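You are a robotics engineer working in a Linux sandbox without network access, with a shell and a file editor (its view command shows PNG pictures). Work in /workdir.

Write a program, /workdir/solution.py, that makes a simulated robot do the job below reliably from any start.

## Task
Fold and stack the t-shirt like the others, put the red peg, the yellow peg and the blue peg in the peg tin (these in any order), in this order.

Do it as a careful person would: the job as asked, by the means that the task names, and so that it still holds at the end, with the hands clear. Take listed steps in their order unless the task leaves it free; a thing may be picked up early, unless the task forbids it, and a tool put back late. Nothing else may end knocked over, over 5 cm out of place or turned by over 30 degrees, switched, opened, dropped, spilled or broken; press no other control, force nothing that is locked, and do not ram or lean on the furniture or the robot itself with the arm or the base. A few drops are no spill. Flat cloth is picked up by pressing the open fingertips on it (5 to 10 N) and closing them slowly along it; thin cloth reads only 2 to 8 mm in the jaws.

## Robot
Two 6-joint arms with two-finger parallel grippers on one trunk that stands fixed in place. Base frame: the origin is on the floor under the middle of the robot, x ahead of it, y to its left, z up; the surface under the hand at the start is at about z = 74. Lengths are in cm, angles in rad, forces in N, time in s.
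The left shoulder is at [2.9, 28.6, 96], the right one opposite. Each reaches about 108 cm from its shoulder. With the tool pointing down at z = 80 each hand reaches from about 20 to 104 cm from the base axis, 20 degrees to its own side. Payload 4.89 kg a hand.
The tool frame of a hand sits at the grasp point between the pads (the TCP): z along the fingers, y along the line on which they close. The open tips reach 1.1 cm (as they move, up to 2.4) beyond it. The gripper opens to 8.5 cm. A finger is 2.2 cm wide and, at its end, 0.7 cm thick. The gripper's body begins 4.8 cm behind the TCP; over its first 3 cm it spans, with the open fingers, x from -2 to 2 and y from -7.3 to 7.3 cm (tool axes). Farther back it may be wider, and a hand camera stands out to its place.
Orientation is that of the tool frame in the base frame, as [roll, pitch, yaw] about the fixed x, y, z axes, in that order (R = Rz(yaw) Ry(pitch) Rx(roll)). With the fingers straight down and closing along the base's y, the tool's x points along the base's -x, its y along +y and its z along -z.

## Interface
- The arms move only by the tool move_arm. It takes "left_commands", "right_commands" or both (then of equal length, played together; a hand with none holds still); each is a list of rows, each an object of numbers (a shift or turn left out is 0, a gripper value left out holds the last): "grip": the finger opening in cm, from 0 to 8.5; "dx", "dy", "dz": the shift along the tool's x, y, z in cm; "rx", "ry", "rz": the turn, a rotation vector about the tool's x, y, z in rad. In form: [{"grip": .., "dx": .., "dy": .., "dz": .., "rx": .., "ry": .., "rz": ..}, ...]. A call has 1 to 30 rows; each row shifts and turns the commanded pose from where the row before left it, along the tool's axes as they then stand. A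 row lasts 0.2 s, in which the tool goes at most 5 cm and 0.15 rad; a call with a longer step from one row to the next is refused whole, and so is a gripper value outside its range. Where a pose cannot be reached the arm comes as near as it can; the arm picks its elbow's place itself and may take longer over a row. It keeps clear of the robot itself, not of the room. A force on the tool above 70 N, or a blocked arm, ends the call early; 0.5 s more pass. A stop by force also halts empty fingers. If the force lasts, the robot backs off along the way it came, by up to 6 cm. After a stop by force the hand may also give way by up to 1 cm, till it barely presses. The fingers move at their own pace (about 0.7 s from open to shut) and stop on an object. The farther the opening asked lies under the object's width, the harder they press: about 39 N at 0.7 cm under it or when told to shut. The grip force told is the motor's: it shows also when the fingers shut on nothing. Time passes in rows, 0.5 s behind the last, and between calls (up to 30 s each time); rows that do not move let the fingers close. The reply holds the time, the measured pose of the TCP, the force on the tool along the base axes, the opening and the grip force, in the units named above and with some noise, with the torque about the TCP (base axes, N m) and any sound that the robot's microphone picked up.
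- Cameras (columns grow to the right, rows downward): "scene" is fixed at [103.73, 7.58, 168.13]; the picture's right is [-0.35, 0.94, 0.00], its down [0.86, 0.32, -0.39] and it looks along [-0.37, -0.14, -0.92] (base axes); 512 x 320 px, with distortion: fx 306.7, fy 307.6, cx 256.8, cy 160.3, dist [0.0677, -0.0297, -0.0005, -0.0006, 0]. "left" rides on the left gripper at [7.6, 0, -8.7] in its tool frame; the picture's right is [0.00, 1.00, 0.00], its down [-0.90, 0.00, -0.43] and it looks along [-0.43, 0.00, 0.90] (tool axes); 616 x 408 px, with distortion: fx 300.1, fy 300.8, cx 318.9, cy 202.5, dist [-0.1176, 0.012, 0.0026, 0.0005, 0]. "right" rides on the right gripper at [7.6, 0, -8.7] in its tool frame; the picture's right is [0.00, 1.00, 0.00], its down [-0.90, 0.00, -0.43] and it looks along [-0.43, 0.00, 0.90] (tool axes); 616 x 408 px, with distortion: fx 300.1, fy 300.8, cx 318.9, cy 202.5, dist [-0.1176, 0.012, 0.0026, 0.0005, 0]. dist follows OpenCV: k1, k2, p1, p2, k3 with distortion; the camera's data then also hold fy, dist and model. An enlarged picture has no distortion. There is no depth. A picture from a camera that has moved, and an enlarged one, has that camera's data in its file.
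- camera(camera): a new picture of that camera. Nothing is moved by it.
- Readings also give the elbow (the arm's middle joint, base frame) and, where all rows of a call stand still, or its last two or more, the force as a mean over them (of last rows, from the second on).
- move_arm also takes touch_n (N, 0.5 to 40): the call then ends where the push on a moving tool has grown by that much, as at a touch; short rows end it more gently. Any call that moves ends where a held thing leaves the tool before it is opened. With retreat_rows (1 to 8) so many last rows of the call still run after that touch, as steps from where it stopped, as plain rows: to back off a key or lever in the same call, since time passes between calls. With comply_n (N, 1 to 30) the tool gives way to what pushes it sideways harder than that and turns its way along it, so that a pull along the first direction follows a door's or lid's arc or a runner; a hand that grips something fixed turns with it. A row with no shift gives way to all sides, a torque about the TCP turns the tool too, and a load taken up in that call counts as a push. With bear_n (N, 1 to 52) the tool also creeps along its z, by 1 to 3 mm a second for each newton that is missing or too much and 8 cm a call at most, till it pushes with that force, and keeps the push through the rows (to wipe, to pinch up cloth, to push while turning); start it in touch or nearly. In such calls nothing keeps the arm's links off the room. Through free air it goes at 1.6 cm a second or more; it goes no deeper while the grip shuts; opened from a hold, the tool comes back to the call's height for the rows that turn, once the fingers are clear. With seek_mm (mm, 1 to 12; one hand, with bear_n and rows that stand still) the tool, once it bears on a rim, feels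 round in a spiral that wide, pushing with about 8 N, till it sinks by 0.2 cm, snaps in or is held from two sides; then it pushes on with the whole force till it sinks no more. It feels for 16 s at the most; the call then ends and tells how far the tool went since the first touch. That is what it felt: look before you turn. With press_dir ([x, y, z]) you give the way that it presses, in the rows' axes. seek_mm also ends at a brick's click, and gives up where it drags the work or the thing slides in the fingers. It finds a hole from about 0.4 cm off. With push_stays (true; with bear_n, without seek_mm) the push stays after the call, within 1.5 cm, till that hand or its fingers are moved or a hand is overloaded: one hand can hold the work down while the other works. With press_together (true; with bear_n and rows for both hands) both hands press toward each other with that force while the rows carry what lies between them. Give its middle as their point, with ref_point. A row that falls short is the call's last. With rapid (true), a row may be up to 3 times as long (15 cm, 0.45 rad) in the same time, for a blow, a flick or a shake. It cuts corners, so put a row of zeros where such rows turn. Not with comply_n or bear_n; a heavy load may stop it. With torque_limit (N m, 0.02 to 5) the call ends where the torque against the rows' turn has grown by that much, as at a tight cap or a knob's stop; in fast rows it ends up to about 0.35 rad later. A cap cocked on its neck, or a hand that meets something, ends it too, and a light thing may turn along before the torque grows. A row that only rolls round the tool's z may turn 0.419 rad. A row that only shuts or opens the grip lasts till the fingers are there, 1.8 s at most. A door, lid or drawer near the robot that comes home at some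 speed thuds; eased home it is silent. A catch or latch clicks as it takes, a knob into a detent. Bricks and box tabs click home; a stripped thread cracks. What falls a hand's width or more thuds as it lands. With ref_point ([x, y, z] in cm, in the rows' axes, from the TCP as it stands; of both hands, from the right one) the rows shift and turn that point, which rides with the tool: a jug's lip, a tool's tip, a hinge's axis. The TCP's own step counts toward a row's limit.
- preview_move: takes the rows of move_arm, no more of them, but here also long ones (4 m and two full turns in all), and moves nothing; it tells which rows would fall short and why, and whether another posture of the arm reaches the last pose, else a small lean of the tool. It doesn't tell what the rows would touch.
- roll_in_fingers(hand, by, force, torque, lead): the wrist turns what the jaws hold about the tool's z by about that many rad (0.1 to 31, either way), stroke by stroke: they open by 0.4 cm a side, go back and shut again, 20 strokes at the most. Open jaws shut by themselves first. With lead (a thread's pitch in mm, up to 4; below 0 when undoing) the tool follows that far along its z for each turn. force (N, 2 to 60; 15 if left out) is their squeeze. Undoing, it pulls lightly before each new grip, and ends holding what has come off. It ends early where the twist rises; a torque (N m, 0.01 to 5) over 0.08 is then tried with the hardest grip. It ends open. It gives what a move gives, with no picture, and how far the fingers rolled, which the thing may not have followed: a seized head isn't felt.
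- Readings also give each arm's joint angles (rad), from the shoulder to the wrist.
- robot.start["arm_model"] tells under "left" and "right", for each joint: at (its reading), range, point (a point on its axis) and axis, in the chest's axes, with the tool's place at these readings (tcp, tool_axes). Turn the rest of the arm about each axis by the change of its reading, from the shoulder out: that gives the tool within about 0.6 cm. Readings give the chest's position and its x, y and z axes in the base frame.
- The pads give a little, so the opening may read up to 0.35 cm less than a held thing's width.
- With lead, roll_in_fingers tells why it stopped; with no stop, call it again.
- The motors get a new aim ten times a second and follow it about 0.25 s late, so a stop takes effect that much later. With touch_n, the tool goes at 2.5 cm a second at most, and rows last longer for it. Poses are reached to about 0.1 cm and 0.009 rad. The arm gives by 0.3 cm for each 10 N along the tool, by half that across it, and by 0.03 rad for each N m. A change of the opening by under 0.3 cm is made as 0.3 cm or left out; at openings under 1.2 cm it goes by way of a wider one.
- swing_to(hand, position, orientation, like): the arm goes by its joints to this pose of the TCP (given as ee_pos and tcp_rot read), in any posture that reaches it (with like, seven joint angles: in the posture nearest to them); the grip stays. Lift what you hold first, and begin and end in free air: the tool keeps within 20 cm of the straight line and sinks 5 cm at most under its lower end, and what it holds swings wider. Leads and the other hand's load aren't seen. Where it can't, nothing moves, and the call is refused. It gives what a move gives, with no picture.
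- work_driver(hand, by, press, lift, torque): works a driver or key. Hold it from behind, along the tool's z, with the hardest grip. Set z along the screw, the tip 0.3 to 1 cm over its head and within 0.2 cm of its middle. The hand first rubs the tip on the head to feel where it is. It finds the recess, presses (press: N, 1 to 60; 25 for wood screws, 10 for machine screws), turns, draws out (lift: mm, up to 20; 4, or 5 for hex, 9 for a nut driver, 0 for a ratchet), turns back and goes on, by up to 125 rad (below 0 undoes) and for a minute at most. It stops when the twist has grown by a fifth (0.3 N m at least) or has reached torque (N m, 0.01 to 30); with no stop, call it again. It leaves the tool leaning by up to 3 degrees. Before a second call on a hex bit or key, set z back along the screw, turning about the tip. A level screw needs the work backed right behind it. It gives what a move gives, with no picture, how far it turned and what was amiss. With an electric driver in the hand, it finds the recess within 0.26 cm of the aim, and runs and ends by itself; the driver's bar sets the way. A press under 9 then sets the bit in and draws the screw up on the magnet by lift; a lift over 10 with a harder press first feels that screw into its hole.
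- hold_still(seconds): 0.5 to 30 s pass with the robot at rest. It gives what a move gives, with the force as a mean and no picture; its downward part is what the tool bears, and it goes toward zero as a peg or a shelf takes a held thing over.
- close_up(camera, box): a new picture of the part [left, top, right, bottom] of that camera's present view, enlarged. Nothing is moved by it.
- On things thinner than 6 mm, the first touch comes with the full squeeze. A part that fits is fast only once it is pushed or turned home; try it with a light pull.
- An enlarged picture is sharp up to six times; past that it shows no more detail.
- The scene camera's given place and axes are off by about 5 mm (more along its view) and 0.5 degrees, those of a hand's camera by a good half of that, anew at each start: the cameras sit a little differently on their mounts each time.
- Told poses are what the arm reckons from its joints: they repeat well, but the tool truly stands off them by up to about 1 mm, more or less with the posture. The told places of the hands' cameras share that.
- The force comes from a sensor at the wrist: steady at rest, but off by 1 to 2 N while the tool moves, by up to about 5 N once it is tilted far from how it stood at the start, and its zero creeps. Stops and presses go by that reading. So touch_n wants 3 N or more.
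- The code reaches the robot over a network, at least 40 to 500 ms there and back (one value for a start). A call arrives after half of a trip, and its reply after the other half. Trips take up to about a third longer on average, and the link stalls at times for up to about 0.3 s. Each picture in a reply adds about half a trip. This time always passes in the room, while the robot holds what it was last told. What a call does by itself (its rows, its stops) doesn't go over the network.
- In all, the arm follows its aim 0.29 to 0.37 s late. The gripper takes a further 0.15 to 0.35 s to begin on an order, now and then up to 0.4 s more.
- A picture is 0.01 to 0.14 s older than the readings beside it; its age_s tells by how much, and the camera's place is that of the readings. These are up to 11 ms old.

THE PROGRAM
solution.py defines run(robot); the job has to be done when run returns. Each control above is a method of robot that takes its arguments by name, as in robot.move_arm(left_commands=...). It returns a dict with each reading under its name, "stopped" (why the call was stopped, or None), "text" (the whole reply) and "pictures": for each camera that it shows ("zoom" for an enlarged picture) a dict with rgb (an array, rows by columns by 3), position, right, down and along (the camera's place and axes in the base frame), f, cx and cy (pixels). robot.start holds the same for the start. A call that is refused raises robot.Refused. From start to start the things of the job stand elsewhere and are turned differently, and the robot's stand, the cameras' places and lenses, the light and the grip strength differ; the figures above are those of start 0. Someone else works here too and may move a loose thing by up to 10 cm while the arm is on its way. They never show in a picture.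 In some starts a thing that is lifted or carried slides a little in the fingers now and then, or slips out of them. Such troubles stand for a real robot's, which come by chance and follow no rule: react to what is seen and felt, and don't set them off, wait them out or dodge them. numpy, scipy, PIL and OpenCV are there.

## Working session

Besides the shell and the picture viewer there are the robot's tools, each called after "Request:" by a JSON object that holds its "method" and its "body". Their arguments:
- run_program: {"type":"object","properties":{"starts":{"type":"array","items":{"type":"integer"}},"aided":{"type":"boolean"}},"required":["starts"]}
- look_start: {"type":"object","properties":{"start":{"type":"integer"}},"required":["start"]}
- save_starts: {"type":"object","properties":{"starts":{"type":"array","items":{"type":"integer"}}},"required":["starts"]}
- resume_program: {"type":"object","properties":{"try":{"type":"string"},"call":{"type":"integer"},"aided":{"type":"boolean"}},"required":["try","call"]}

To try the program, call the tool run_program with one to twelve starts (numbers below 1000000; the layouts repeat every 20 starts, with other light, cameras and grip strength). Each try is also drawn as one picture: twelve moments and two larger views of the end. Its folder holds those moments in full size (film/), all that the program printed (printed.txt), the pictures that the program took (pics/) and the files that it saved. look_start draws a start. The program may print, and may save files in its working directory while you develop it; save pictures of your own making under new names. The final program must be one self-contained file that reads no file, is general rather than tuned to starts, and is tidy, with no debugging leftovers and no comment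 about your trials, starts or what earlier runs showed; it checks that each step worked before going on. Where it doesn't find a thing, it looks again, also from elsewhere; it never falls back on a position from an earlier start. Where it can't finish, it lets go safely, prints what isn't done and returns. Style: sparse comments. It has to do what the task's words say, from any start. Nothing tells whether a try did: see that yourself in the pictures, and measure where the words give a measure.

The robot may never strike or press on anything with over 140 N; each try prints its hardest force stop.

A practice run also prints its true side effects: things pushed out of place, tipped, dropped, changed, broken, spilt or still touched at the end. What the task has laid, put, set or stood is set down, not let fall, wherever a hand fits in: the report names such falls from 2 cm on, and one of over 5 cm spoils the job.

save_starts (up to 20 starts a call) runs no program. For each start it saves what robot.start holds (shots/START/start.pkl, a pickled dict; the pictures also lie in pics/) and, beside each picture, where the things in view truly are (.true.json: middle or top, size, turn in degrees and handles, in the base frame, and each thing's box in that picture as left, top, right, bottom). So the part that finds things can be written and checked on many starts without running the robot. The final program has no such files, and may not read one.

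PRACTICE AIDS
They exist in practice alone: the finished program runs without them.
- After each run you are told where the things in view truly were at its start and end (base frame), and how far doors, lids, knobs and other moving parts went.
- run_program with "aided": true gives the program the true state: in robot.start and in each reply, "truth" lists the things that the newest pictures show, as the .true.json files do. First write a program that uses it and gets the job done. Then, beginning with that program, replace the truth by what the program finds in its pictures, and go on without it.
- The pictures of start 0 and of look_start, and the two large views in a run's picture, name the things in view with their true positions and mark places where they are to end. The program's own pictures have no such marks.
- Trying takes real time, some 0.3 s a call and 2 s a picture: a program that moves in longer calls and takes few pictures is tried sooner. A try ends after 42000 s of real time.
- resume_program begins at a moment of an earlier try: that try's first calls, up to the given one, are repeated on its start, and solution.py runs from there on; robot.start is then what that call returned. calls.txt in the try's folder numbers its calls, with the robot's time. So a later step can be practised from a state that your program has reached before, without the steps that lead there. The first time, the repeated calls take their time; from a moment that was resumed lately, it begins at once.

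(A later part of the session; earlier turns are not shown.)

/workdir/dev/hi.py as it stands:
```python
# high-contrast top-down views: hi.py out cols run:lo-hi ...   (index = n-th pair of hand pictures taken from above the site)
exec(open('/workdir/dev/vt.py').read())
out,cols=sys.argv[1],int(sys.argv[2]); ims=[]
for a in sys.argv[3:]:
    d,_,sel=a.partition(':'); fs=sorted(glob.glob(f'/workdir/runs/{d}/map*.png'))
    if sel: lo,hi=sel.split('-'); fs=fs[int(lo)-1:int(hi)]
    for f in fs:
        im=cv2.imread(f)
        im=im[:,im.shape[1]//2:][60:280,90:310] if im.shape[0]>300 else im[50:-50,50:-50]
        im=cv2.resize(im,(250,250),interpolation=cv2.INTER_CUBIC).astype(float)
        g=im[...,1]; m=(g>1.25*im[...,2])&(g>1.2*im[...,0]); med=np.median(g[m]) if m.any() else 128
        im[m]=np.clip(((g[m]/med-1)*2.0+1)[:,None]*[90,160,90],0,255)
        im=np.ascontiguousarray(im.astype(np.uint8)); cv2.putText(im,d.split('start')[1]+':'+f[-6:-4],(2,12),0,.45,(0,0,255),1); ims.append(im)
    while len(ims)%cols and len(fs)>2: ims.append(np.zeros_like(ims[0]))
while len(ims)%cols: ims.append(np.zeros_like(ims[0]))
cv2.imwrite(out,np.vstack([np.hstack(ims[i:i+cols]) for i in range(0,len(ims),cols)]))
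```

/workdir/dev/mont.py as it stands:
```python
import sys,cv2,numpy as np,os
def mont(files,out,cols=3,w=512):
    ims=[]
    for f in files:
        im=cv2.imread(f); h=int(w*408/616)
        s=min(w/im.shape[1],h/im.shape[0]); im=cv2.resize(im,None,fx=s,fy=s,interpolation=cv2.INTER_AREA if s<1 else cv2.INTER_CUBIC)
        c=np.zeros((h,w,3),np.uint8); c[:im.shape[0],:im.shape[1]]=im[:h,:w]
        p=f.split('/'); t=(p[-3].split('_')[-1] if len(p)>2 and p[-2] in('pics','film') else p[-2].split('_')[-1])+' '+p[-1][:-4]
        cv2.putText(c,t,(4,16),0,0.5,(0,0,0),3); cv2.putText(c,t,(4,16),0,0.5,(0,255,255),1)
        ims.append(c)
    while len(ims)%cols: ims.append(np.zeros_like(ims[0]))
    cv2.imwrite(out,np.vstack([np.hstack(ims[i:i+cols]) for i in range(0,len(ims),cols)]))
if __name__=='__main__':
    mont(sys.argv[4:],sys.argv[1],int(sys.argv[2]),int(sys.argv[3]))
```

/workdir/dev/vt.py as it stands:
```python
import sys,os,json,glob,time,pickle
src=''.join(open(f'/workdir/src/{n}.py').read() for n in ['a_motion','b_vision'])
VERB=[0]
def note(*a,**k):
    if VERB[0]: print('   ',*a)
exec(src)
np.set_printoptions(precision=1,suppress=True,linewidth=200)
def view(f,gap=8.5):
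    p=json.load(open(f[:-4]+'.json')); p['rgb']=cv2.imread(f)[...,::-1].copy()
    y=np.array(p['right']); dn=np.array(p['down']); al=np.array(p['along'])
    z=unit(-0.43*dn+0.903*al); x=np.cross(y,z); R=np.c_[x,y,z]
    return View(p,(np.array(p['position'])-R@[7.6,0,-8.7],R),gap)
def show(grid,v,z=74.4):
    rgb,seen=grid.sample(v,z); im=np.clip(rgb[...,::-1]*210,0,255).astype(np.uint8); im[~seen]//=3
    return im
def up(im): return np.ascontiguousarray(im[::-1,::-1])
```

View /workdir/v/a.png

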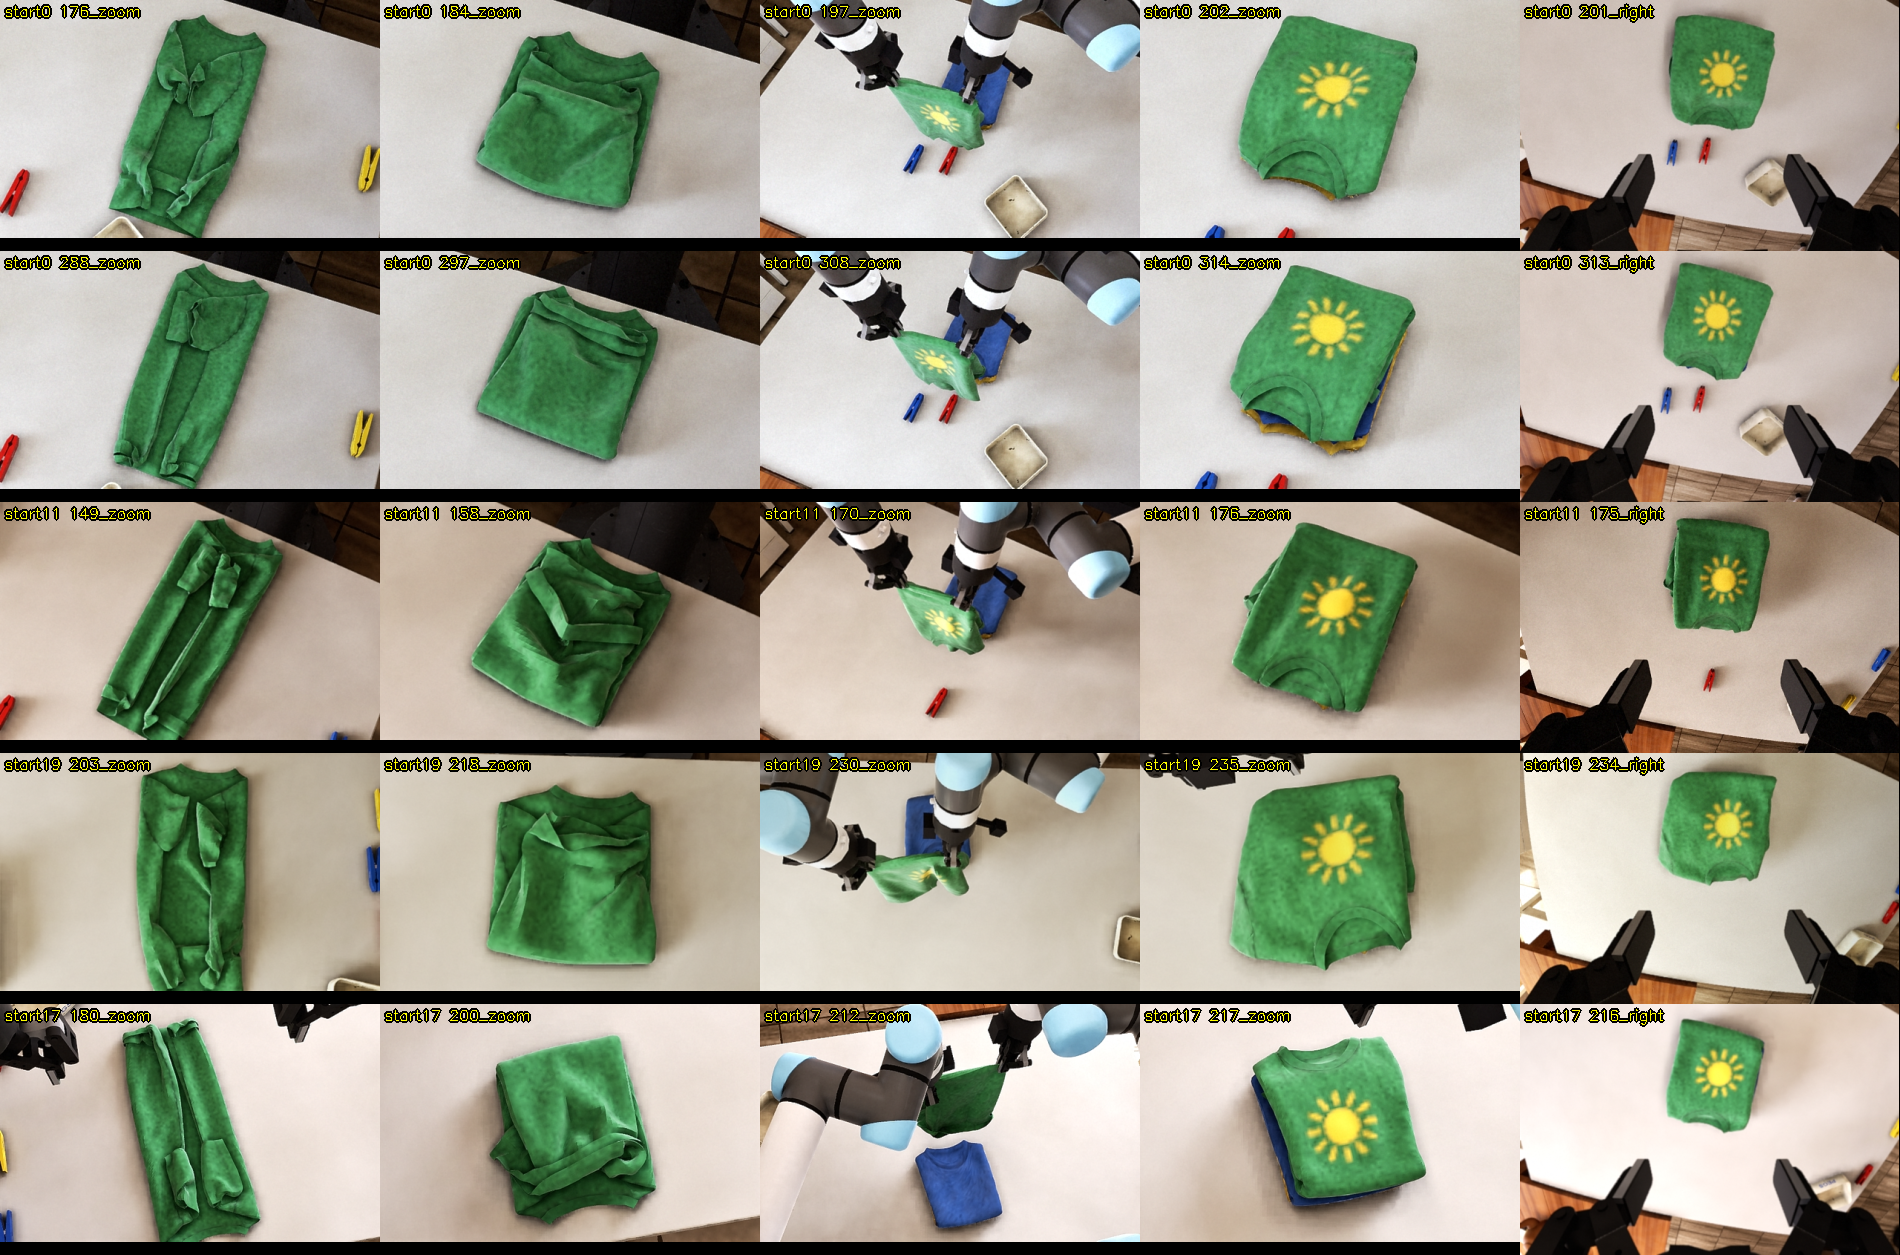

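```bash
cd /workdir && diff src_014/d_cloth.py src/d_cloth.py; for s in 4 10 12 5 14 7; do echo == $s; grep -E "^(fit|strip|bundle|stacked|folded side)" runs/014_start$s/log.txt | tail -6 | cut -c1-220; done
```

```text
5,6c5,6
< TIP_GAP, HEM_GAP = 3.5, 3.0
< P = dict(fold_deep=1.5, half=0.25, pick_gap=4.5, pick_bite=2.8, pick_in=1.8, stretch=0.5)
---
> TIP_GAP, TIP_INSET, HEM_GAP = 3.5, 1.8, 3.0
> P = dict(fold_deep=1.5, half=0.35, up_gap=4.0, up_bite=2.9, pick_gap=4.5, pick_bite=2.8, pick_in=1.8, stretch=0.5)
121,122c121,122
<     def lay_by_tips(self, a, b):
<         a, b = sorted((tip - 1.8 * way for tip, way in (a, b)), key=lambda xy: -xy[1])
---
>     def lay_by_tips(self, a, b, inset):
>         a, b = sorted((tip - inset * way for tip, way in (a, b)), key=lambda xy: -xy[1])
175c175
<         stage, ends, leeway = 0, None, 0
---
>         stage, ends, leeway, inset = 0, None, 0, TIP_INSET
197c197
<                     self.pinch({hand: (tip - 1.8 * way, perp(way))}, TIP_GAP)
---
>                     self.pinch({hand: (tip - inset * way, perp(way))}, TIP_GAP)
201c201
<                     stage, ends = 3, self.lay_by_tips(first, cloth.farthest(first[0]))
---
>                     stage, ends = 3, self.lay_by_tips(first, cloth.farthest(first[0]), inset)
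206c206,207
<                     stage, ends = (stage + 1) % 7, self.lay_by_tips(tip, end)
---
>                     stage, ends = (stage + 1) % 7, self.lay_by_tips(tip, end, inset)
>                 inset = TIP_INSET
209c210
<                 stage = 2 if ends else 0
---
>                 stage, inset = 2 if ends else 0, min(inset + 0.7, 4.5)
226a228
>         back = {h: raised(self.arms.aim[h], 0.8) for h in edges}
228c230
<             self.arms.move(legs[-1])
---
>             self.arms.move(min(back, legs[-1], key=lambda leg: sum(dist(leg[h][:2], self.arms.aim[h][:2]) for h in edges)))
271c273,274
<             ends = {h: along[np.abs(across - lane) < 1.0].min(initial=crease) for h, lane in lanes.items()}
---
>             ends = {h: np.percentile([along[np.abs(across - t * lane) < 0.3].min(initial=crease)
>                                       for t in np.linspace(0, 1, 9)], 65) for h, lane in lanes.items()}
275c278
<             self.fold_over(edges, strip.axis, 3.0, 0.4, 2.2, {h: 0.1 for h in HANDS})
---
>             self.fold_over(edges, strip.axis, P["up_gap"], P["up_bite"] - P["up_gap"], 2.2, {h: 0.1 for h in HANDS})
318a322,324
>         note("around", self)
>         if P.pop("redo", 0):
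>             return False
== 4
fit Box(83.4,-1.0 175deg 0.0x0.0 top 74.0) 1.33 35.50
folded side [ -1.8 -20.1] [41.6  9.8] [8.  8.2 8.7 9.  9.2 9.4 9.4 9.6 9.7 9.7 9.6 9.4] [-16.9 -16.4 -16.2 -15.9 -15.7 -15.7 -15.4 -15.5 -17.4 -19.5 -19.9 -18.5]
folded side [-1.7 -7.3] [41.5 10.6] [ 8.8  9.   9.5  9.7 10.  10.  10.2 10.2 10.4 10.4 10.6 10.4] [-6.6 -6.6 -6.9 -7.2 -7.2 -7.2 -7.2 -7.2 -7.2 -7.2 -7.  -6.7]
strip Box(63.6,-0.9 177deg 43.2x17.8 top 74.0)
bundle Box(52.6,-0.3 175deg 22.4x18.1 top 74.0) 0.18
stacked [-11.3 -10.1] [11.9  9.4] Box(66.4,-24.6 1deg 22.9x19.0 top 74.0) 0.37 0.95 37.72 [-0.9  0.1] map10
== 10
fit Box(79.0,0.0 180deg 0.0x0.0 top 74.0) 1.02 41.62
folded side [ -1.5 -23.9] [41.3  9.1] [6.5 7.5 7.8 8.  8.  8.  8.3 8.6 8.8 8.8 9.1 8.8] [-16.  -16.  -16.  -15.7 -15.7 -15.7 -15.7 -15.9 -21.2 -22.7 -23.9 -18.9]
folded side [-2.2 -8.2] [41.3 10.1] [ 8.   8.8  9.3  9.3  9.3  9.3  9.3  9.6  9.8  9.8 10.1 10.1] [-7.  -7.  -7.2 -7.5 -7.5 -7.5 -7.7 -7.7 -7.7 -7.9 -8.2 -8.2]
strip Box(59.5,-0.9 180deg 43.5x18.2 top 74.0)
bundle Box(46.7,-1.2 166deg 25.1x18.6 top 74.0) 0.33
stacked [-11.4  -8.8] [12.6  9.9] Box(68.2,-25.3 6deg 24.0x18.7 top 74.0) 0.21 0.92 35.44 [0.2 0.4] map10
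== 12
fit Box(90.6,-0.4 179deg 0.0x0.0 top 74.0) 0.74 36.38
folded side [ -1.5 -24.3] [41.   8.9] [8.1 8.1 8.2 8.5 8.5 8.6 8.9 8.9 8.7 8.7 8.8 8.8] [-15.7 -15.6 -15.6 -15.8 -15.7 -16.  -16.2 -20.4 -22.3 -24.3 -21.  -17.7]
folded side [-1.7 -8.6] [40.8  9.8] [8.6 8.9 8.9 9.  9.  9.3 9.6 9.6 9.7 9.7 9.8 9.8] [-7.2 -7.6 -7.8 -8.  -8.  -8.2 -8.4 -8.4 -8.3 -8.5 -8.5 -8.2]
strip Box(71.0,-0.6 180deg 42.5x18.2 top 74.0)
bundle Box(60.1,-0.7 178deg 22.0x18.7 top 74.0) 0.21
stacked [-11.4 -10. ] [11.6  9.4] Box(66.6,-27.3 0deg 23.0x19.4 top 74.0) 0.20 0.93 40.20 [-1.8  0.8] map10
== 5
fit Box(87.7,-0.7 -180deg 0.0x0.0 top 74.0) 0.93 33.25
folded side [ -0.9 -23.9] [40.   8.9] [6.3 7.2 7.7 8.  8.2 8.4 8.7 8.6 8.9 8.6 8.6 8.6] [-16.2 -16.  -15.8 -15.8 -15.8 -15.6 -15.6 -19.9 -21.4 -23.1 -22.4 -16.2]
folded side [-2.  -7.9] [40.   9.9] [8.  8.7 9.  9.2 9.4 9.4 9.7 9.9 9.9 9.6 9.8 9.6] [-6.  -6.5 -6.3 -6.5 -6.8 -7.1 -7.3 -7.1 -7.1 -7.4 -7.7 -7.7]
strip Box(68.7,-2.3 178deg 42.1x17.6 top 74.0)
bundle Box(58.0,-1.8 180deg 21.5x18.0 top 74.0) 0.38
stacked [-10.9  -9.5] [11.5  9. ] Box(72.8,-24.3 24deg 22.2x18.6 top 74.0) 0.46 0.92 35.04 [-1.3  0.2] map10
== 14
fit Box(82.5,-0.4 -180deg 0.0x0.0 top 74.0) 1.05 38.81
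folded side [ -1.2 -19.8] [40.8  8. ] [5.4 5.8 6.6 7.1 7.3 7.5 7.8 7.7 7.7 8.  7.9 7.9] [-16.4 -16.4 -16.4 -16.4 -16.2 -16.2 -16.2 -16.5 -17.8 -18.8 -19.6 -17.8]
folded side [-2.  -7.9] [40.8  8.8] [7.4 7.8 8.1 8.1 8.3 8.5 8.8 8.7 8.5 8.5 8.4 8.7] [-5.9 -6.2 -6.7 -6.7 -7.  -7.2 -7.2 -7.3 -7.3 -7.6 -7.6 -7.8]
strip Box(63.1,-1.0 180deg 42.8x16.5 top 74.0)
bundle Box(52.0,-1.0 180deg 22.0x16.5 top 74.0) 0.25
stacked [-12.   -9.3] [10.8  9.3] Box(65.5,-28.2 -19deg 22.6x18.5 top 74.0) 0.36 0.92 34.88 [-2.3  0.7] map10
== 7
fit Box(82.6,3.5 179deg 0.0x0.0 top 74.0) 1.02 42.38
folded side [ -2.  -24.5] [41.2  9. ] [7.8 8.1 8.4 8.4 8.7 8.8 8.8 8.9 8.9 8.9 8.7 8.5] [-16.2 -16.2 -16.1 -16.1 -16.1 -16.2 -16.2 -20.4 -22.1 -24.1 -22.5 -17.7]
folded side [-1.8 -7.7] [41.2  9.8] [9.3 9.3 9.4 9.4 9.7 9.8 9.8 9.6 9.7 9.7 9.5 9.3] [-5.5 -6.2 -6.6 -6.8 -6.8 -7.  -7.  -7.2 -7.1 -7.3 -7.5 -7.7]
strip Box(62.9,2.7 178deg 43.1x17.4 top 74.0)
bundle Box(52.1,3.0 177deg 22.7x17.3 top 74.0) 0.23
stacked [-12.2 -11. ] [11.9  8.9] Box(77.2,-18.9 25deg 23.1x19.6 top 74.0) 0.43 0.91 37.48 [-1.8  0.8] map10
```

```bash
cd /workdir && R=runs/014_start; F=""; for s in 4 10 12 5 14 7; do F="$F $(ls ${R}$s/pics/*_zoom.png | tail -4 | tr '\n' ' ')"; done; python3 dev/mont.py v/a.png 4 380 $F; sed -n 227,265p runs/015_start19/log.txt | cut -c1-250
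```

```text
  #168 t=380.5 r=1 peek [70.9 -2.6] 28
pinch {left:[90.1 5.1 74.6|-1.57|0.00 -0.20] right:[90.5 -8.6 74.5|1.57|0.00 0.10]}
  #169 t=383.5 r=10 move 7 {left:[90.1 5.1 74.6|-1.57|0.00 -0.20] right:[90.5 -8.6 74.5|1.57|0.00 0.10]} l(e=0.5 g=3.97 F=[0 0 1]) r(e=0.6 g=3.97 F=[ 0 -1  0])
  #170 t=385.8 r=40 move 7 {left:[88.1 5.1 74.6|-1.57|0.00 -0.20] right:[88.5 -8.6 74.5|1.57|0.00 0.10]} l(e=0.4 g=0.32 F=[-1  0 10]) r(e=0.6 g=0.04 F=[-2  0 10])
  #171 t=389.1 r=59 move 5 {left:[88.0 6.1 87.1|-1.57|0.00 -0.10] right:[88.4 -9.4 86.9|1.57|0.00 0.05]} l(e=0.4 g=3.59 F=[0 0 0]) r(e=0.4 g=3.63 F=[ 0  0 -1])
  #172 t=391.7 r=6 move 5 {left:[60.5 16.0 125.0|0.00|0.00 0.00] right:[60.5 -16.0 125.0|0.00|0.00 0.00]} l(e=0.6 g=8.53 F=[0 0 0]) r(e=0.7 g=8.48 F=[-1  0  0])
  #173 t=391.7 r=1 look left truth [[90.5, 1.9, 75.7], [89.1, -2.5, 75.6], [56.5, -4.4, 74.6], [62.2, 3.3, 75.2]] neck [51.0, 0.0, 74.2] open 0.51 top 78.9
  #174 t=391.7 r=2 look right
cloth 709 0.00 [69.9 -2.5] map14
pinch {left:[88.8 5.1 74.5|-1.57|0.00 -0.10] right:[89.5 -8.6 74.5|1.57|0.00 0.10]}
  #175 t=395.4 r=29 move 7 {left:[88.8 5.1 74.5|-1.57|0.00 -0.10] right:[89.5 -8.6 74.5|1.57|0.00 0.10]} l(e=0.6 g=4.03 F=[0 0 1]) r(e=0.6 g=4.03 F=[ 0  0 -1])
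  #176 t=397.6 r=50 move 7 {left:[86.8 5.1 74.5|-1.57|0.00 -0.10] right:[87.5 -8.6 74.5|1.57|0.00 0.10]} l(e=0.5 g=0.32 F=[ 1  1 10]) r(e=0.6 g=0.23 F=[ 0 -1  9])
  #177 t=402.0 r=96 move 17 {left:[58.6 5.4 76.3|-1.57|0.80 -0.10] right:[57.9 -9.0 76.3|1.57|0.80 0.10]} l(e=0.3 g=0.32 F=[0 0 1]) r(e=0.2 g=0.23 F=[ 0  0 -1])
  #178 t=404.8 r=37 move 6 {left:[55.8 5.8 88.1|-1.57|0.40 -0.05] right:[55.0 -9.3 88.1|1.57|0.40 0.05]} l(e=0.3 g=2.39 F=[0 0 1]) r(e=0.3 g=2.44 F=[ 0  0 -1])
  #179 t=406.9 r=4 move 6 {left:[60.5 16.0 125.0|0.00|-0.00 0.00] right:[60.5 -16.0 125.0|0.00|-0.00 0.00]} l(e=0.4 g=8.53 F=[0 0 0]) r(e=0.5 g=8.48 F=[-1  0  0])
  #180 t=406.9 r=2 look left truth [[57.1, -0.5, 76.8], [55.8, -2.8, 75.6], [56.2, -4.4, 74.5], [61.7, 3.2, 74.9]] neck [50.7, -0.2, 74.2] open 0.31 top 78.6
  #181 t=406.9 r=1 look right
cloth 426 0.00 [62.  -2.6] map15
bundle Box(61.5,-2.6 -180deg 23.5x19.8 top 74.0) 0.50
  #182 t=406.9 r=1 peek [61.5 -2.6] 20
  #183 t=409.6 r=4 move 5 {left:[48.0 45.0 112.0|0.00|0.00 0.00] right:[84.0 -44.1 106.0|-0.03|0.00 0.00]} l(e=0.2 g=8.53 F=[0 0 0]) r(e=0.3 g=8.48 F=[ 0  0 -1])
  #184 t=409.6 r=1 look right
pinpoint the pile Box(84.1,-44.2 8deg 22.0x18.1 top 77.1)
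dock Box(66.6,-28.6 8deg 22.0x18.1 top 77.9)
  #185 t=411.8 r=4 move 5 {left:[48.0 45.0 112.0|0.00|0.00 0.00] right:[84.1 -44.2 77.2|0.15|0.00 0.00]} l(e=0.2 g=8.04 F=[0 0 0]) r(e=0.3 g=8.00 F=[0 0 0])
  #186 t=416.2 r=19 move 18 {right:[66.2 -28.3 77.2|0.15|0.00 0.00]} r(e=1.0 g=8.17 F=[ 3 -3  9])
  #187 t=417.4 r=6 move 2 {right:[66.5 -28.6 84.1|0.15|0.00 0.00]} r(e=0.4 g=8.53 F=[0 0 0])
  #188 t=418.8 r=4 move 3 {left:[48.0 45.0 112.0|0.00|0.00 0.00] right:[66.6 -28.6 106.0|0.22|0.00 0.00]} l(e=0.2 g=8.53 F=[0 0 0]) r(e=0.5 g=8.53 F=[0 0 0])
  #189 t=418.8 r=1 look right blue [67.0, -28.8, 77.1] 7.0/0 yellow [68.4, -29.0, 75.0] 5.0/0
pinpoint the pile Box(66.8,-28.8 8deg 22.0x18.1 top 77.1)
pinch {left:[72.7 5.2 74.3|-1.57|0.00 -0.00] right:[72.7 -10.5 74.3|1.57|0.00 0.00]}
  #190 t=421.5 r=16 move 8 {left:[72.7 5.2 74.3|-1.57|0.00 -0.00] right:[72.7 -10.5 74.3|1.57|0.00 0.00]} l(e=0.3 g=4.60 F=[-1  1  8]) r(e=0.3 g=4.60 F=[-1 -2  9])
  #191 t=424.4 r=84 move 7 {left:[70.5 5.2 74.3|-1.57|0.00 -0.00] right:[70.5 -10.5 74.3|1.57|0.00 0.00]} l(e=0.4 g=0.67 F=[ 0  0 10]) r(e=0.5 g=0.23 F=[ 2  0 11])
  #192 t=429.6 r=117 move 22 {left:[79.9 -18.7 102.5|-1.43|0.31 -0.25] right:[82.2 -34.8 102.5|1.71|0.00 0.00]} l(e=0.6 g=0.63 F=[0 0 0]) r(e=0.2 g=0.21 F=[-1  1  0])
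  #193 t=429.6 r=4 peek truth [[79.9, -21.3, 85.8], [78.6, -34.5, 84.3], [82.2, -35.4, 81.8], [80.5, -21.8, 89.4]] neck [82.3, -23.9, 80.6] open 0.12 top 104.5
  #194 t=433.7 r=106 move 14 {left:[56.1 -22.1 80.2|-1.43|0.79 0.11] right:[58.4 -38.2 80.2|1.71|0.79 0.11]} l(e=0.4 g=0.63 F=[0 0 1]) r(e=0.1 g=0.17 F=[ 0  0 -1])
  #195 t=436.1 r=50 move 6 {left:[53.2 -22.5 92.0|-1.43|0.40 0.06] right:[55.5 -38.6 92.0|1.71|0.40 0.06]} l(e=0.4 g=2.65 F=[0 0 0]) r(e=0.2 g=2.56 F=[ 0  0 -1])
  #196 t=438.5 r=6 move 8 {left:[48.0 45.0 112.0|0.00|0.00 0.00] right:[66.8 -28.8 108.0|0.21|0.00 0.00]} l(e=0.3 g=8.53 F=[0 0 0]) r(e=0.3 g=8.48 F=[0 0 0])
  #197 t=438.5 r=2 look right truth [[70.9, -20.9, 78.6], [73.6, -36.5, 78.3], [78.6, -38.1, 76.0], [68.3, -22.2, 80.0]] neck [78.4, -23.0, 77.7] open 0.37 top 81.4
```

View /workdir/v/a.png

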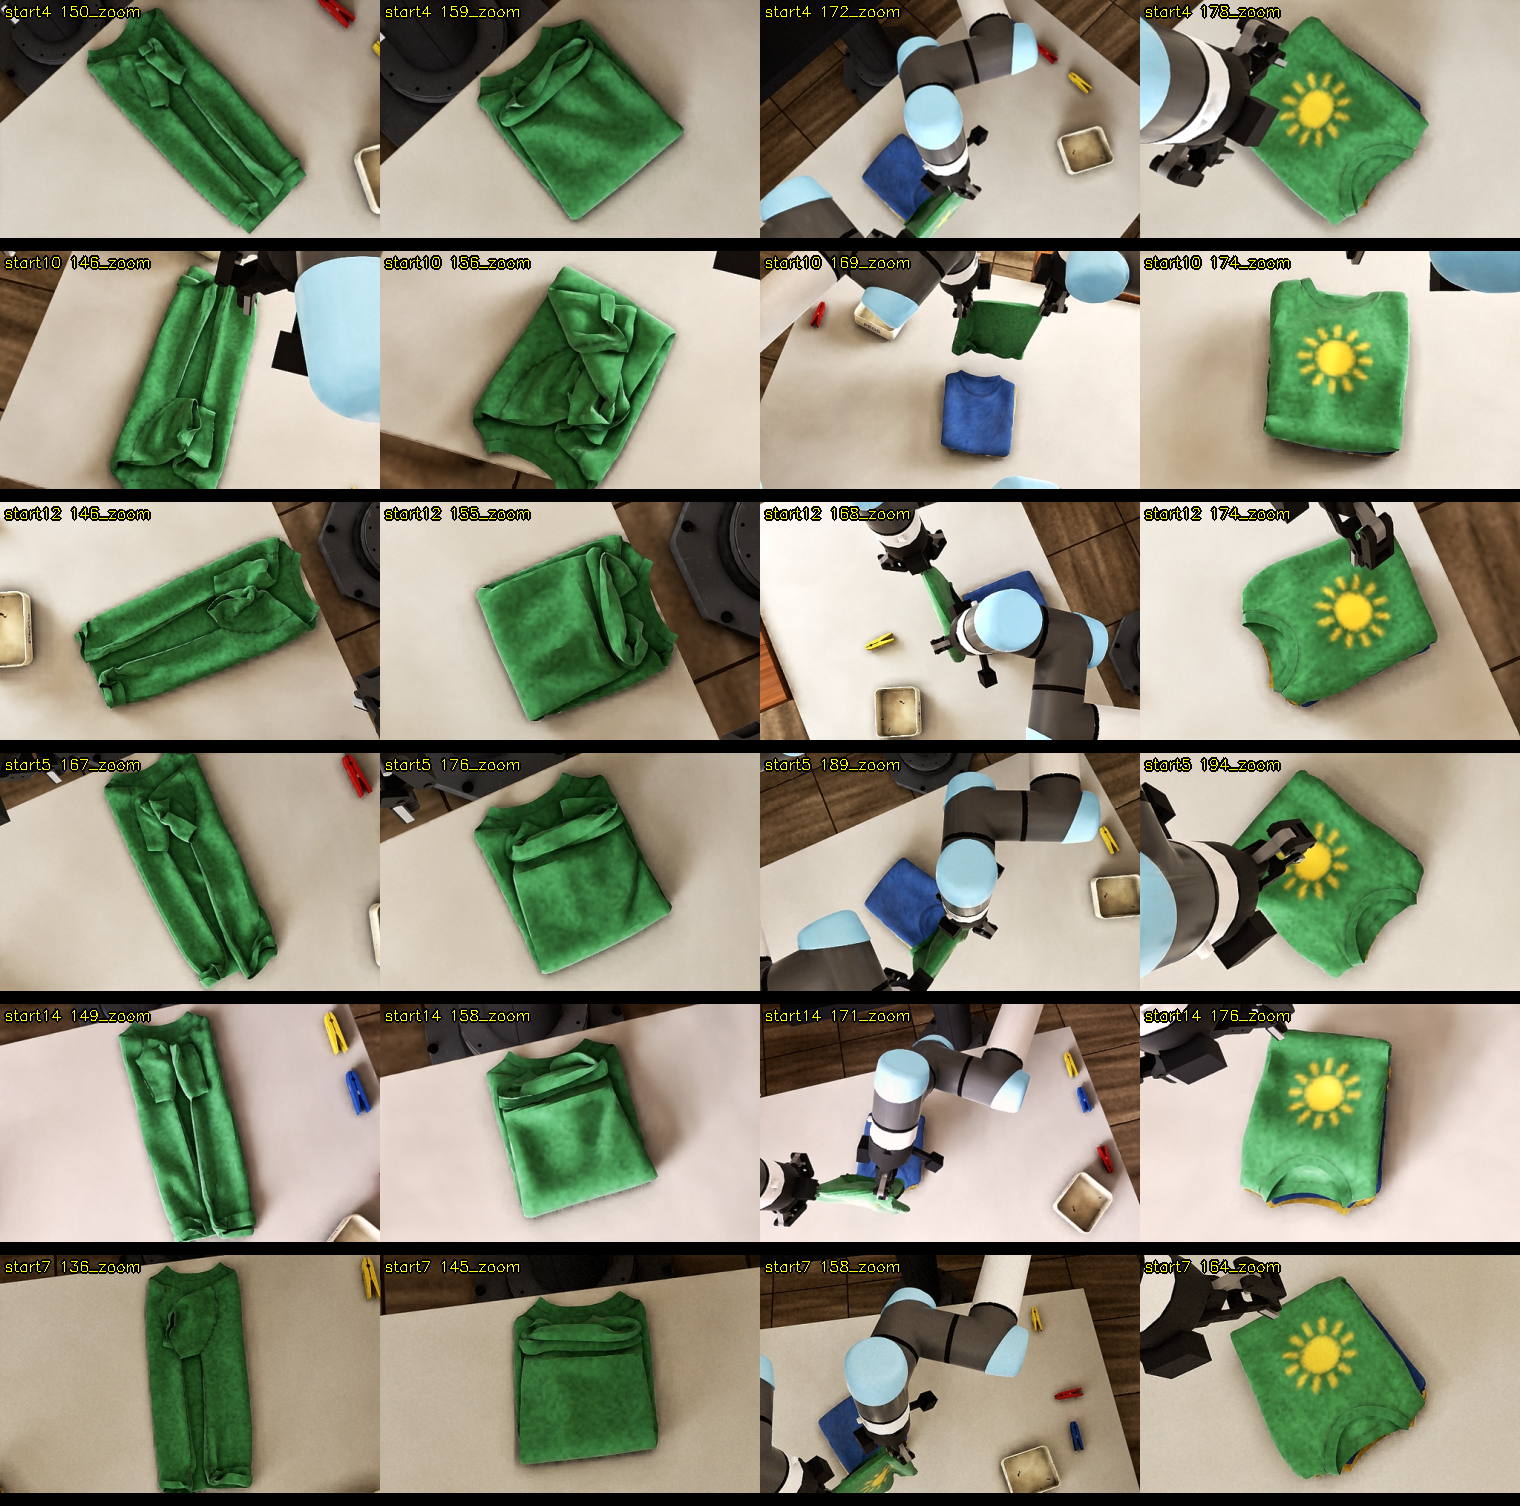

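```bash
cd /workdir && for s in 4 10 12 5 14 7; do echo == 14_$s; grep -E "^(cloth|fit)" runs/014_start$s/log.txt | cut -c1-80 | tr '\n' ';' | sed 's/0.0x0.0 top 74.0//g'; echo; done;  for s in 0 11 13 15 17 19; do echo == 15_$s; grep -E "^(cloth|fit)" runs/015_start$s/log.txt | cut -c1-80 | tr '\n' ';' | sed 's/0.0x0.0 top 74.0//g'; echo; done
```

```text
== 14_4
cloth 297 0.00 [ 82. -18.] map01;cloth 518 0.00 [62.4  3.3] map02;cloth 521 0.00 [64.7 -5.1] map03;cloth 828 0.20 [58.5 -0.9] map04;cloth 1059 0.00 [60.5  0.8] map05;fit Box(77.8,0.0 178deg ) 7.46 35.75;cloth 1344 0.00 [63.1  0.3] map06;fit Box(83.4,-1.0 175deg ) 1.33 35.50;cloth 1053 0.00 [64.   4.2] map07;cloth 712 0.00 [63.5 -0.8] map08;cloth 381 0.00 [53.1 -0.3] map09;
== 14_10
cloth 300 0.00 [ 75.  -34.2] map01;cloth 483 0.00 [58.   5.1] map02;cloth 550 0.00 [58.9 -2.6] map03;cloth 841 0.20 [53.4 -1.1] map04;cloth 1077 0.00 [55.9  1.6] map05;fit Box(73.6,0.5 177deg ) 6.66 39.75;cloth 1358 0.00 [58.6  0.5] map06;fit Box(79.0,0.0 180deg ) 1.02 41.62;cloth 1047 0.00 [58.7  4.7] map07;cloth 708 0.00 [58.8 -0.8] map08;cloth 422 0.00 [47. -1.] map09;
== 14_12
cloth 303 0.00 [ 80.9 -27. ] map01;cloth 506 0.00 [69.9  4.9] map02;cloth 481 0.00 [71.8 -1.8] map03;cloth 859 0.20 [64.9 -0.4] map04;cloth 1094 0.00 [68.7  2.6] map05;fit Box(86.7,-0.2 173deg ) 5.92 31.25;cloth 1331 0.00 [70.4  0.5] map06;fit Box(90.6,-0.4 179deg ) 0.74 36.38;cloth 1041 0.00 [70.6  4.3] map07;cloth 712 0.00 [70.8 -0.8] map08;cloth 378 0.00 [60.7 -0.8] map09;
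== 14_5
cloth 286 0.00 [ 87.8 -16.9] map01;cloth 506 0.00 [66.5  2.9] map02;cloth 490 0.00 [70.2 -3.2] map03;cloth 855 0.00 [63.6 -0.6] map04;cloth 1011 0.00 [65.4 -1.3] map05;fit Box(82.3,-1.8 178deg ) 8.17 27.38;cloth 1275 0.00 [67.8 -0.2] map06;fit Box(87.7,-0.7 -180deg ) 0.93 33.25;cloth 986 0.00 [67.7  3.8] map07;cloth 655 0.00 [67.8 -2. ] map08;cloth 361 0.00 [58.5 -1.9] map09;
== 14_14
cloth 295 0.00 [ 84.  -24.6] map01;cloth 516 0.00 [62.5  3. ] map02;cloth 587 0.00 [63.5 -2. ] map03;cloth 873 0.10 [58.9 -0.4] map04;cloth 1057 0.00 [60.1 -0.2] map05;fit Box(77.6,-1.3 175deg ) 7.22 30.38;cloth 1296 0.00 [62.6 -0.5] map06;fit Box(82.5,-0.4 -180deg ) 1.05 38.81;cloth 961 0.00 [62.7  4.1] map07;cloth 637 0.00 [62.5 -1.1] map08;cloth 345 0.00 [52.3 -1. ] map09;
== 14_7
cloth 300 0.00 [73.7 -6.4] map01;cloth 528 0.00 [62.4  8.8] map02;cloth 538 0.00 [63.7  2.1] map03;cloth 920 1.00 [57.6  3.2] map04;cloth 1104 0.00 [60.7  5.3] map05;fit Box(78.6,4.8 179deg ) 6.52 44.69;cloth 1357 0.00 [62.3  4.5] map06;fit Box(82.6,3.5 179deg ) 1.02 42.38;cloth 1064 0.00 [62.6  8.4] map07;cloth 680 0.00 [62.5  2.6] map08;cloth 366 0.00 [52.4  3. ] map09;
== 15_0
cloth 294 0.00 [ 71.9 -31.9] map01;cloth 465 0.00 [61.5  3.5] map02;cloth 509 0.00 [61.8  4.8] map03;cloth 622 0.00 [52.7  0.3] map04;cloth 1115 1.40 [58.9 -0.7] map05;cloth 881 0.00 [56.9 -0.7] map06;cloth 1073 0.10 [59.8 -0.1] map07;fit Box(77.5,0.3 -177deg ) 6.61 25.19;cloth 1375 22.50 [62.6  0.6] map08;fit Box(83.1,-0.9 177deg ) 1.27 49.56;cloth 881 0.00 [63.5  2.7] map09;cloth 1250 0.00 [65.3 -0.2] map10;fit Box(85.2,-0.6 -179deg ) 1.16 35.75;cloth 995 0.00 [65.4  3.4] map11;cloth 700 0.00 [65.5 -1.6] map12;cloth 408 0.00 [56.4 -2. ] map13;cloth 279 0.40 [55.7 14.8] map15;cloth 542 0.00 [61.1  1.4] map16;cloth 588 11.60 [62.3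 -2.6] map17;cloth 824 19.80 [55.1 -0.8] map18;cloth 1087 0.00 [59.5 -0.4] map19;fit Box(77.2,-0.5 -179deg ) 7.05 37.94;cloth 1364 0.00 [61.8  0.5] map20;fit Box(82.2,0.1 -179deg ) 1.10 45.88;cloth 1062 0.00 [61.7  4.7] map21;cloth 697 0.00 [62.1 -0.8] map22;cloth 371 0.00 [52.  -0.7] map23;
== 15_11
cloth 290 0.00 [ 72.4 -30.3] map01;cloth 537 0.00 [62.   4.2] map02;cloth 487 0.00 [64.4 -3.6] map03;cloth 882 0.00 [56.9 -0.5] map04;cloth 1100 0.00 [60.8  1.2] map05;fit Box(78.9,-0.7 174deg ) 6.20 45.38;cloth 1362 0.00 [62.6 -0.2] map06;fit Box(83.0,-0.4 180deg ) 1.23 45.81;cloth 1051 0.00 [63.  4.] map07;cloth 690 0.00 [62.9 -1.1] map08;cloth 392 0.00 [52.7 -1.1] map09;cloth 241 0.00 [58.1 12.9] map11;cloth 307 0.00 [57.8  9.8] map12;cloth 294 0.00 [59.  11.4] map13;cloth 583 0.00 [54.1 -0.4] map14;cloth 910 0.00 [55.5 -1.1] map15;fit Box(59.4,17.3 -101deg ) 3.10 0.00;cloth 952 10.60 [64.4 -0.9] map16;cloth 548 0.00 [65.3 -0.3] map17;cloth 494 0.00 [60.9  2.2] map18;cloth 743 0.00 [54.3  1.2] map19;cloth 1000 0.00 [57.8  1.5] map20;cloth 950 0.00 [58.1  0.4] map21;cloth 1049 0.00 [59.8  0.6] map22;fit Box(77.1,0.0 177deg ) 7.39 28.12;cloth 1346 16.10 [63.5  0.8] map23;fit Box(83.7,0.4 -180deg ) 1.32 36.00;cloth 919 0.00 [61.4  2.8] map24;cloth 1320 0.00 [65.5 -2.1] map25;fit Box(85.8,-0.5 -176deg ) 0.78 48.06;cloth 996 0.00 [65.2  2.3] map26;
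== 15_13
cloth 275 0.00 [ 80.8 -17.1] map01;cloth 476 0.00 [62.3  4.6] map02;cloth 539 0.00 [62.7 -0.4] map03;cloth 799 0.00 [54.2 -1. ] map04;cloth 926 0.00 [60.1  1.2] map05;fit Box(76.9,-3.9 155deg ) 6.66 0.00;cloth 1203 0.00 [61.8  0.2] map06;fit Box(81.7,0.1 -180deg ) 0.85 21.94;cloth 1160 0.00 [63.9 -0.2] map07;fit Box(83.5,-0.4 180deg ) 1.89 25.94;cloth 909 0.00 [64.2  3.4] map08;cloth 602 0.00 [63.7 -1.5] map09;cloth 346 0.00 [55.4 -1.3] map10;
== 15_15
cloth 304 0.00 [ 74.1 -27. ] map01;cloth 514 0.00 [67.2  4.2] map02;cloth 572 0.00 [69.7 -3.1] map03;cloth 851 0.00 [63.1 -0.5] map04;cloth 1072 0.00 [64.5  1.1] map05;fit Box(82.1,-1.4 171deg ) 7.00 30.69;cloth 1364 0.00 [66.7  0.4] map06;fit Box(87.1,-0.1 -179deg ) 1.12 38.81;cloth 1069 0.00 [66.8  4.4] map07;cloth 711 0.00 [67.1 -1. ] map08;cloth 382 0.00 [56.9 -1.1] map09;cloth 424 6.20 [ 78.3 -33.5] map10;cloth 443 13.90 [ 78.6 -34. ] map11;cloth 423 6.80 [ 78.2 -33.5] map12;cloth 395 4.40 [65.4  4.8] map13;cloth 450 0.00 [67.8  3.9] map14;cloth 861 16.40 [62.   2.9] map15;cloth 971 0.00 [64.   2.7] map16;fit Box(80.5,3.0 -178deg ) 8.68 23.12;cloth 1307 0.00 [66.4  1.3] map17;fit Box(86.6,0.3 178deg ) 0.92 57.12;cloth 1013 0.00 [66.7  5.5] map18;cloth 700 0.00 [67.2  0.4] map19;cloth 382 0.00 [57.8  1. ] map20;
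== 15_17
cloth 297 0.00 [ 80.1 -28.3] map01;cloth 547 0.00 [62.5  4.2] map02;cloth 631 0.00 [64.4 -4.3] map03;cloth 843 0.90 [58.9 -0.9] map04;cloth 1050 0.00 [60.2 -2.4] map05;fit Box(77.6,-0.6 -174deg ) 7.01 31.56;cloth 1295 0.00 [63.3  0.5] map06;fit Box(83.4,-0.5 176deg ) 1.03 20.88;cloth 1262 0.00 [63.7 -1.8] map07;fit Box(83.5,-0.1 -175deg ) 0.67 31.69;cloth 981 0.00 [63.3  2.1] map08;cloth 989 0.00 [63.6  2.3] map09;cloth 649 0.00 [63.7 -2.8] map10;cloth 641 0.00 [63.7 -3.2] map11;cloth 361 0.00 [54.5 -3.5] map12;
== 15_19
cloth 300 0.00 [ 84.3 -25.3] map01;cloth 447 0.00 [67.1  1.8] map02;cloth 559 0.00 [69.4 -2.4] map03;cloth 849 0.00 [63.8 -0.2] map04;cloth 1041 0.00 [65.4  0.1] map05;fit Box(82.7,0.7 -178deg ) 7.61 36.00;cloth 454 0.00 [66.8 -1.1] map06;cloth 805 0.00 [60.9  0.1] map07;cloth 1041 0.10 [65.3 -1.4] map08;fit Box(83.0,-0.3 -177deg ) 7.15 35.31;cloth 1315 21.00 [68.5  0.8] map09;fit Box(88.6,0.5 179deg ) 1.86 30.75;cloth 852 0.00 [67.5  3. ] map10;cloth 1242 0.00 [70.5 -1.1] map11;fit Box(90.5,-0.8 -179deg ) 0.67 34.06;cloth 1043 0.00 [70.6  1.8] map12;cloth 724 0.00 [70.4 -2.5] map13;cloth 709 0.00 [69.9 -2.5] map14;cloth 426 0.00 [62.  -2.6] map15;cloth 264 1.30 [63.7 16.2] map17;cloth 542 0.00 [67.6  1.4] map18;cloth 454 0.00 [68.6 -0.5] map19;cloth 848 7.00 [62.4 -1. ] map20;cloth 1033 0.00 [64.8 -0.7] map21;fit Box(82.1,0.1 -177deg ) 7.85 36.94;cloth 1299 0.00 [68.2 -0.7] map22;fit Box(88.3,-0.8 178deg ) 0.73 25.81;cloth 978 0.00 [68.8  3.8] map23;cloth 681 0.00 [68.4 -0.4] map24;cloth 376 0.00 [59.1 -0.2] map25;
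```

```bash
cd /workdir && python3 dev/hi.py v/a.png 7 015_start0:7-13 015_start19:8-14 015_start11:22-26 015_start13:5-10 015_start17:5-11 014_start4:5-9 && python3 -c "
import cv2; im=cv2.imread('/workdir/v/a.png'); print(im.shape)"
```

```text
(1500, 1750, 3)
```

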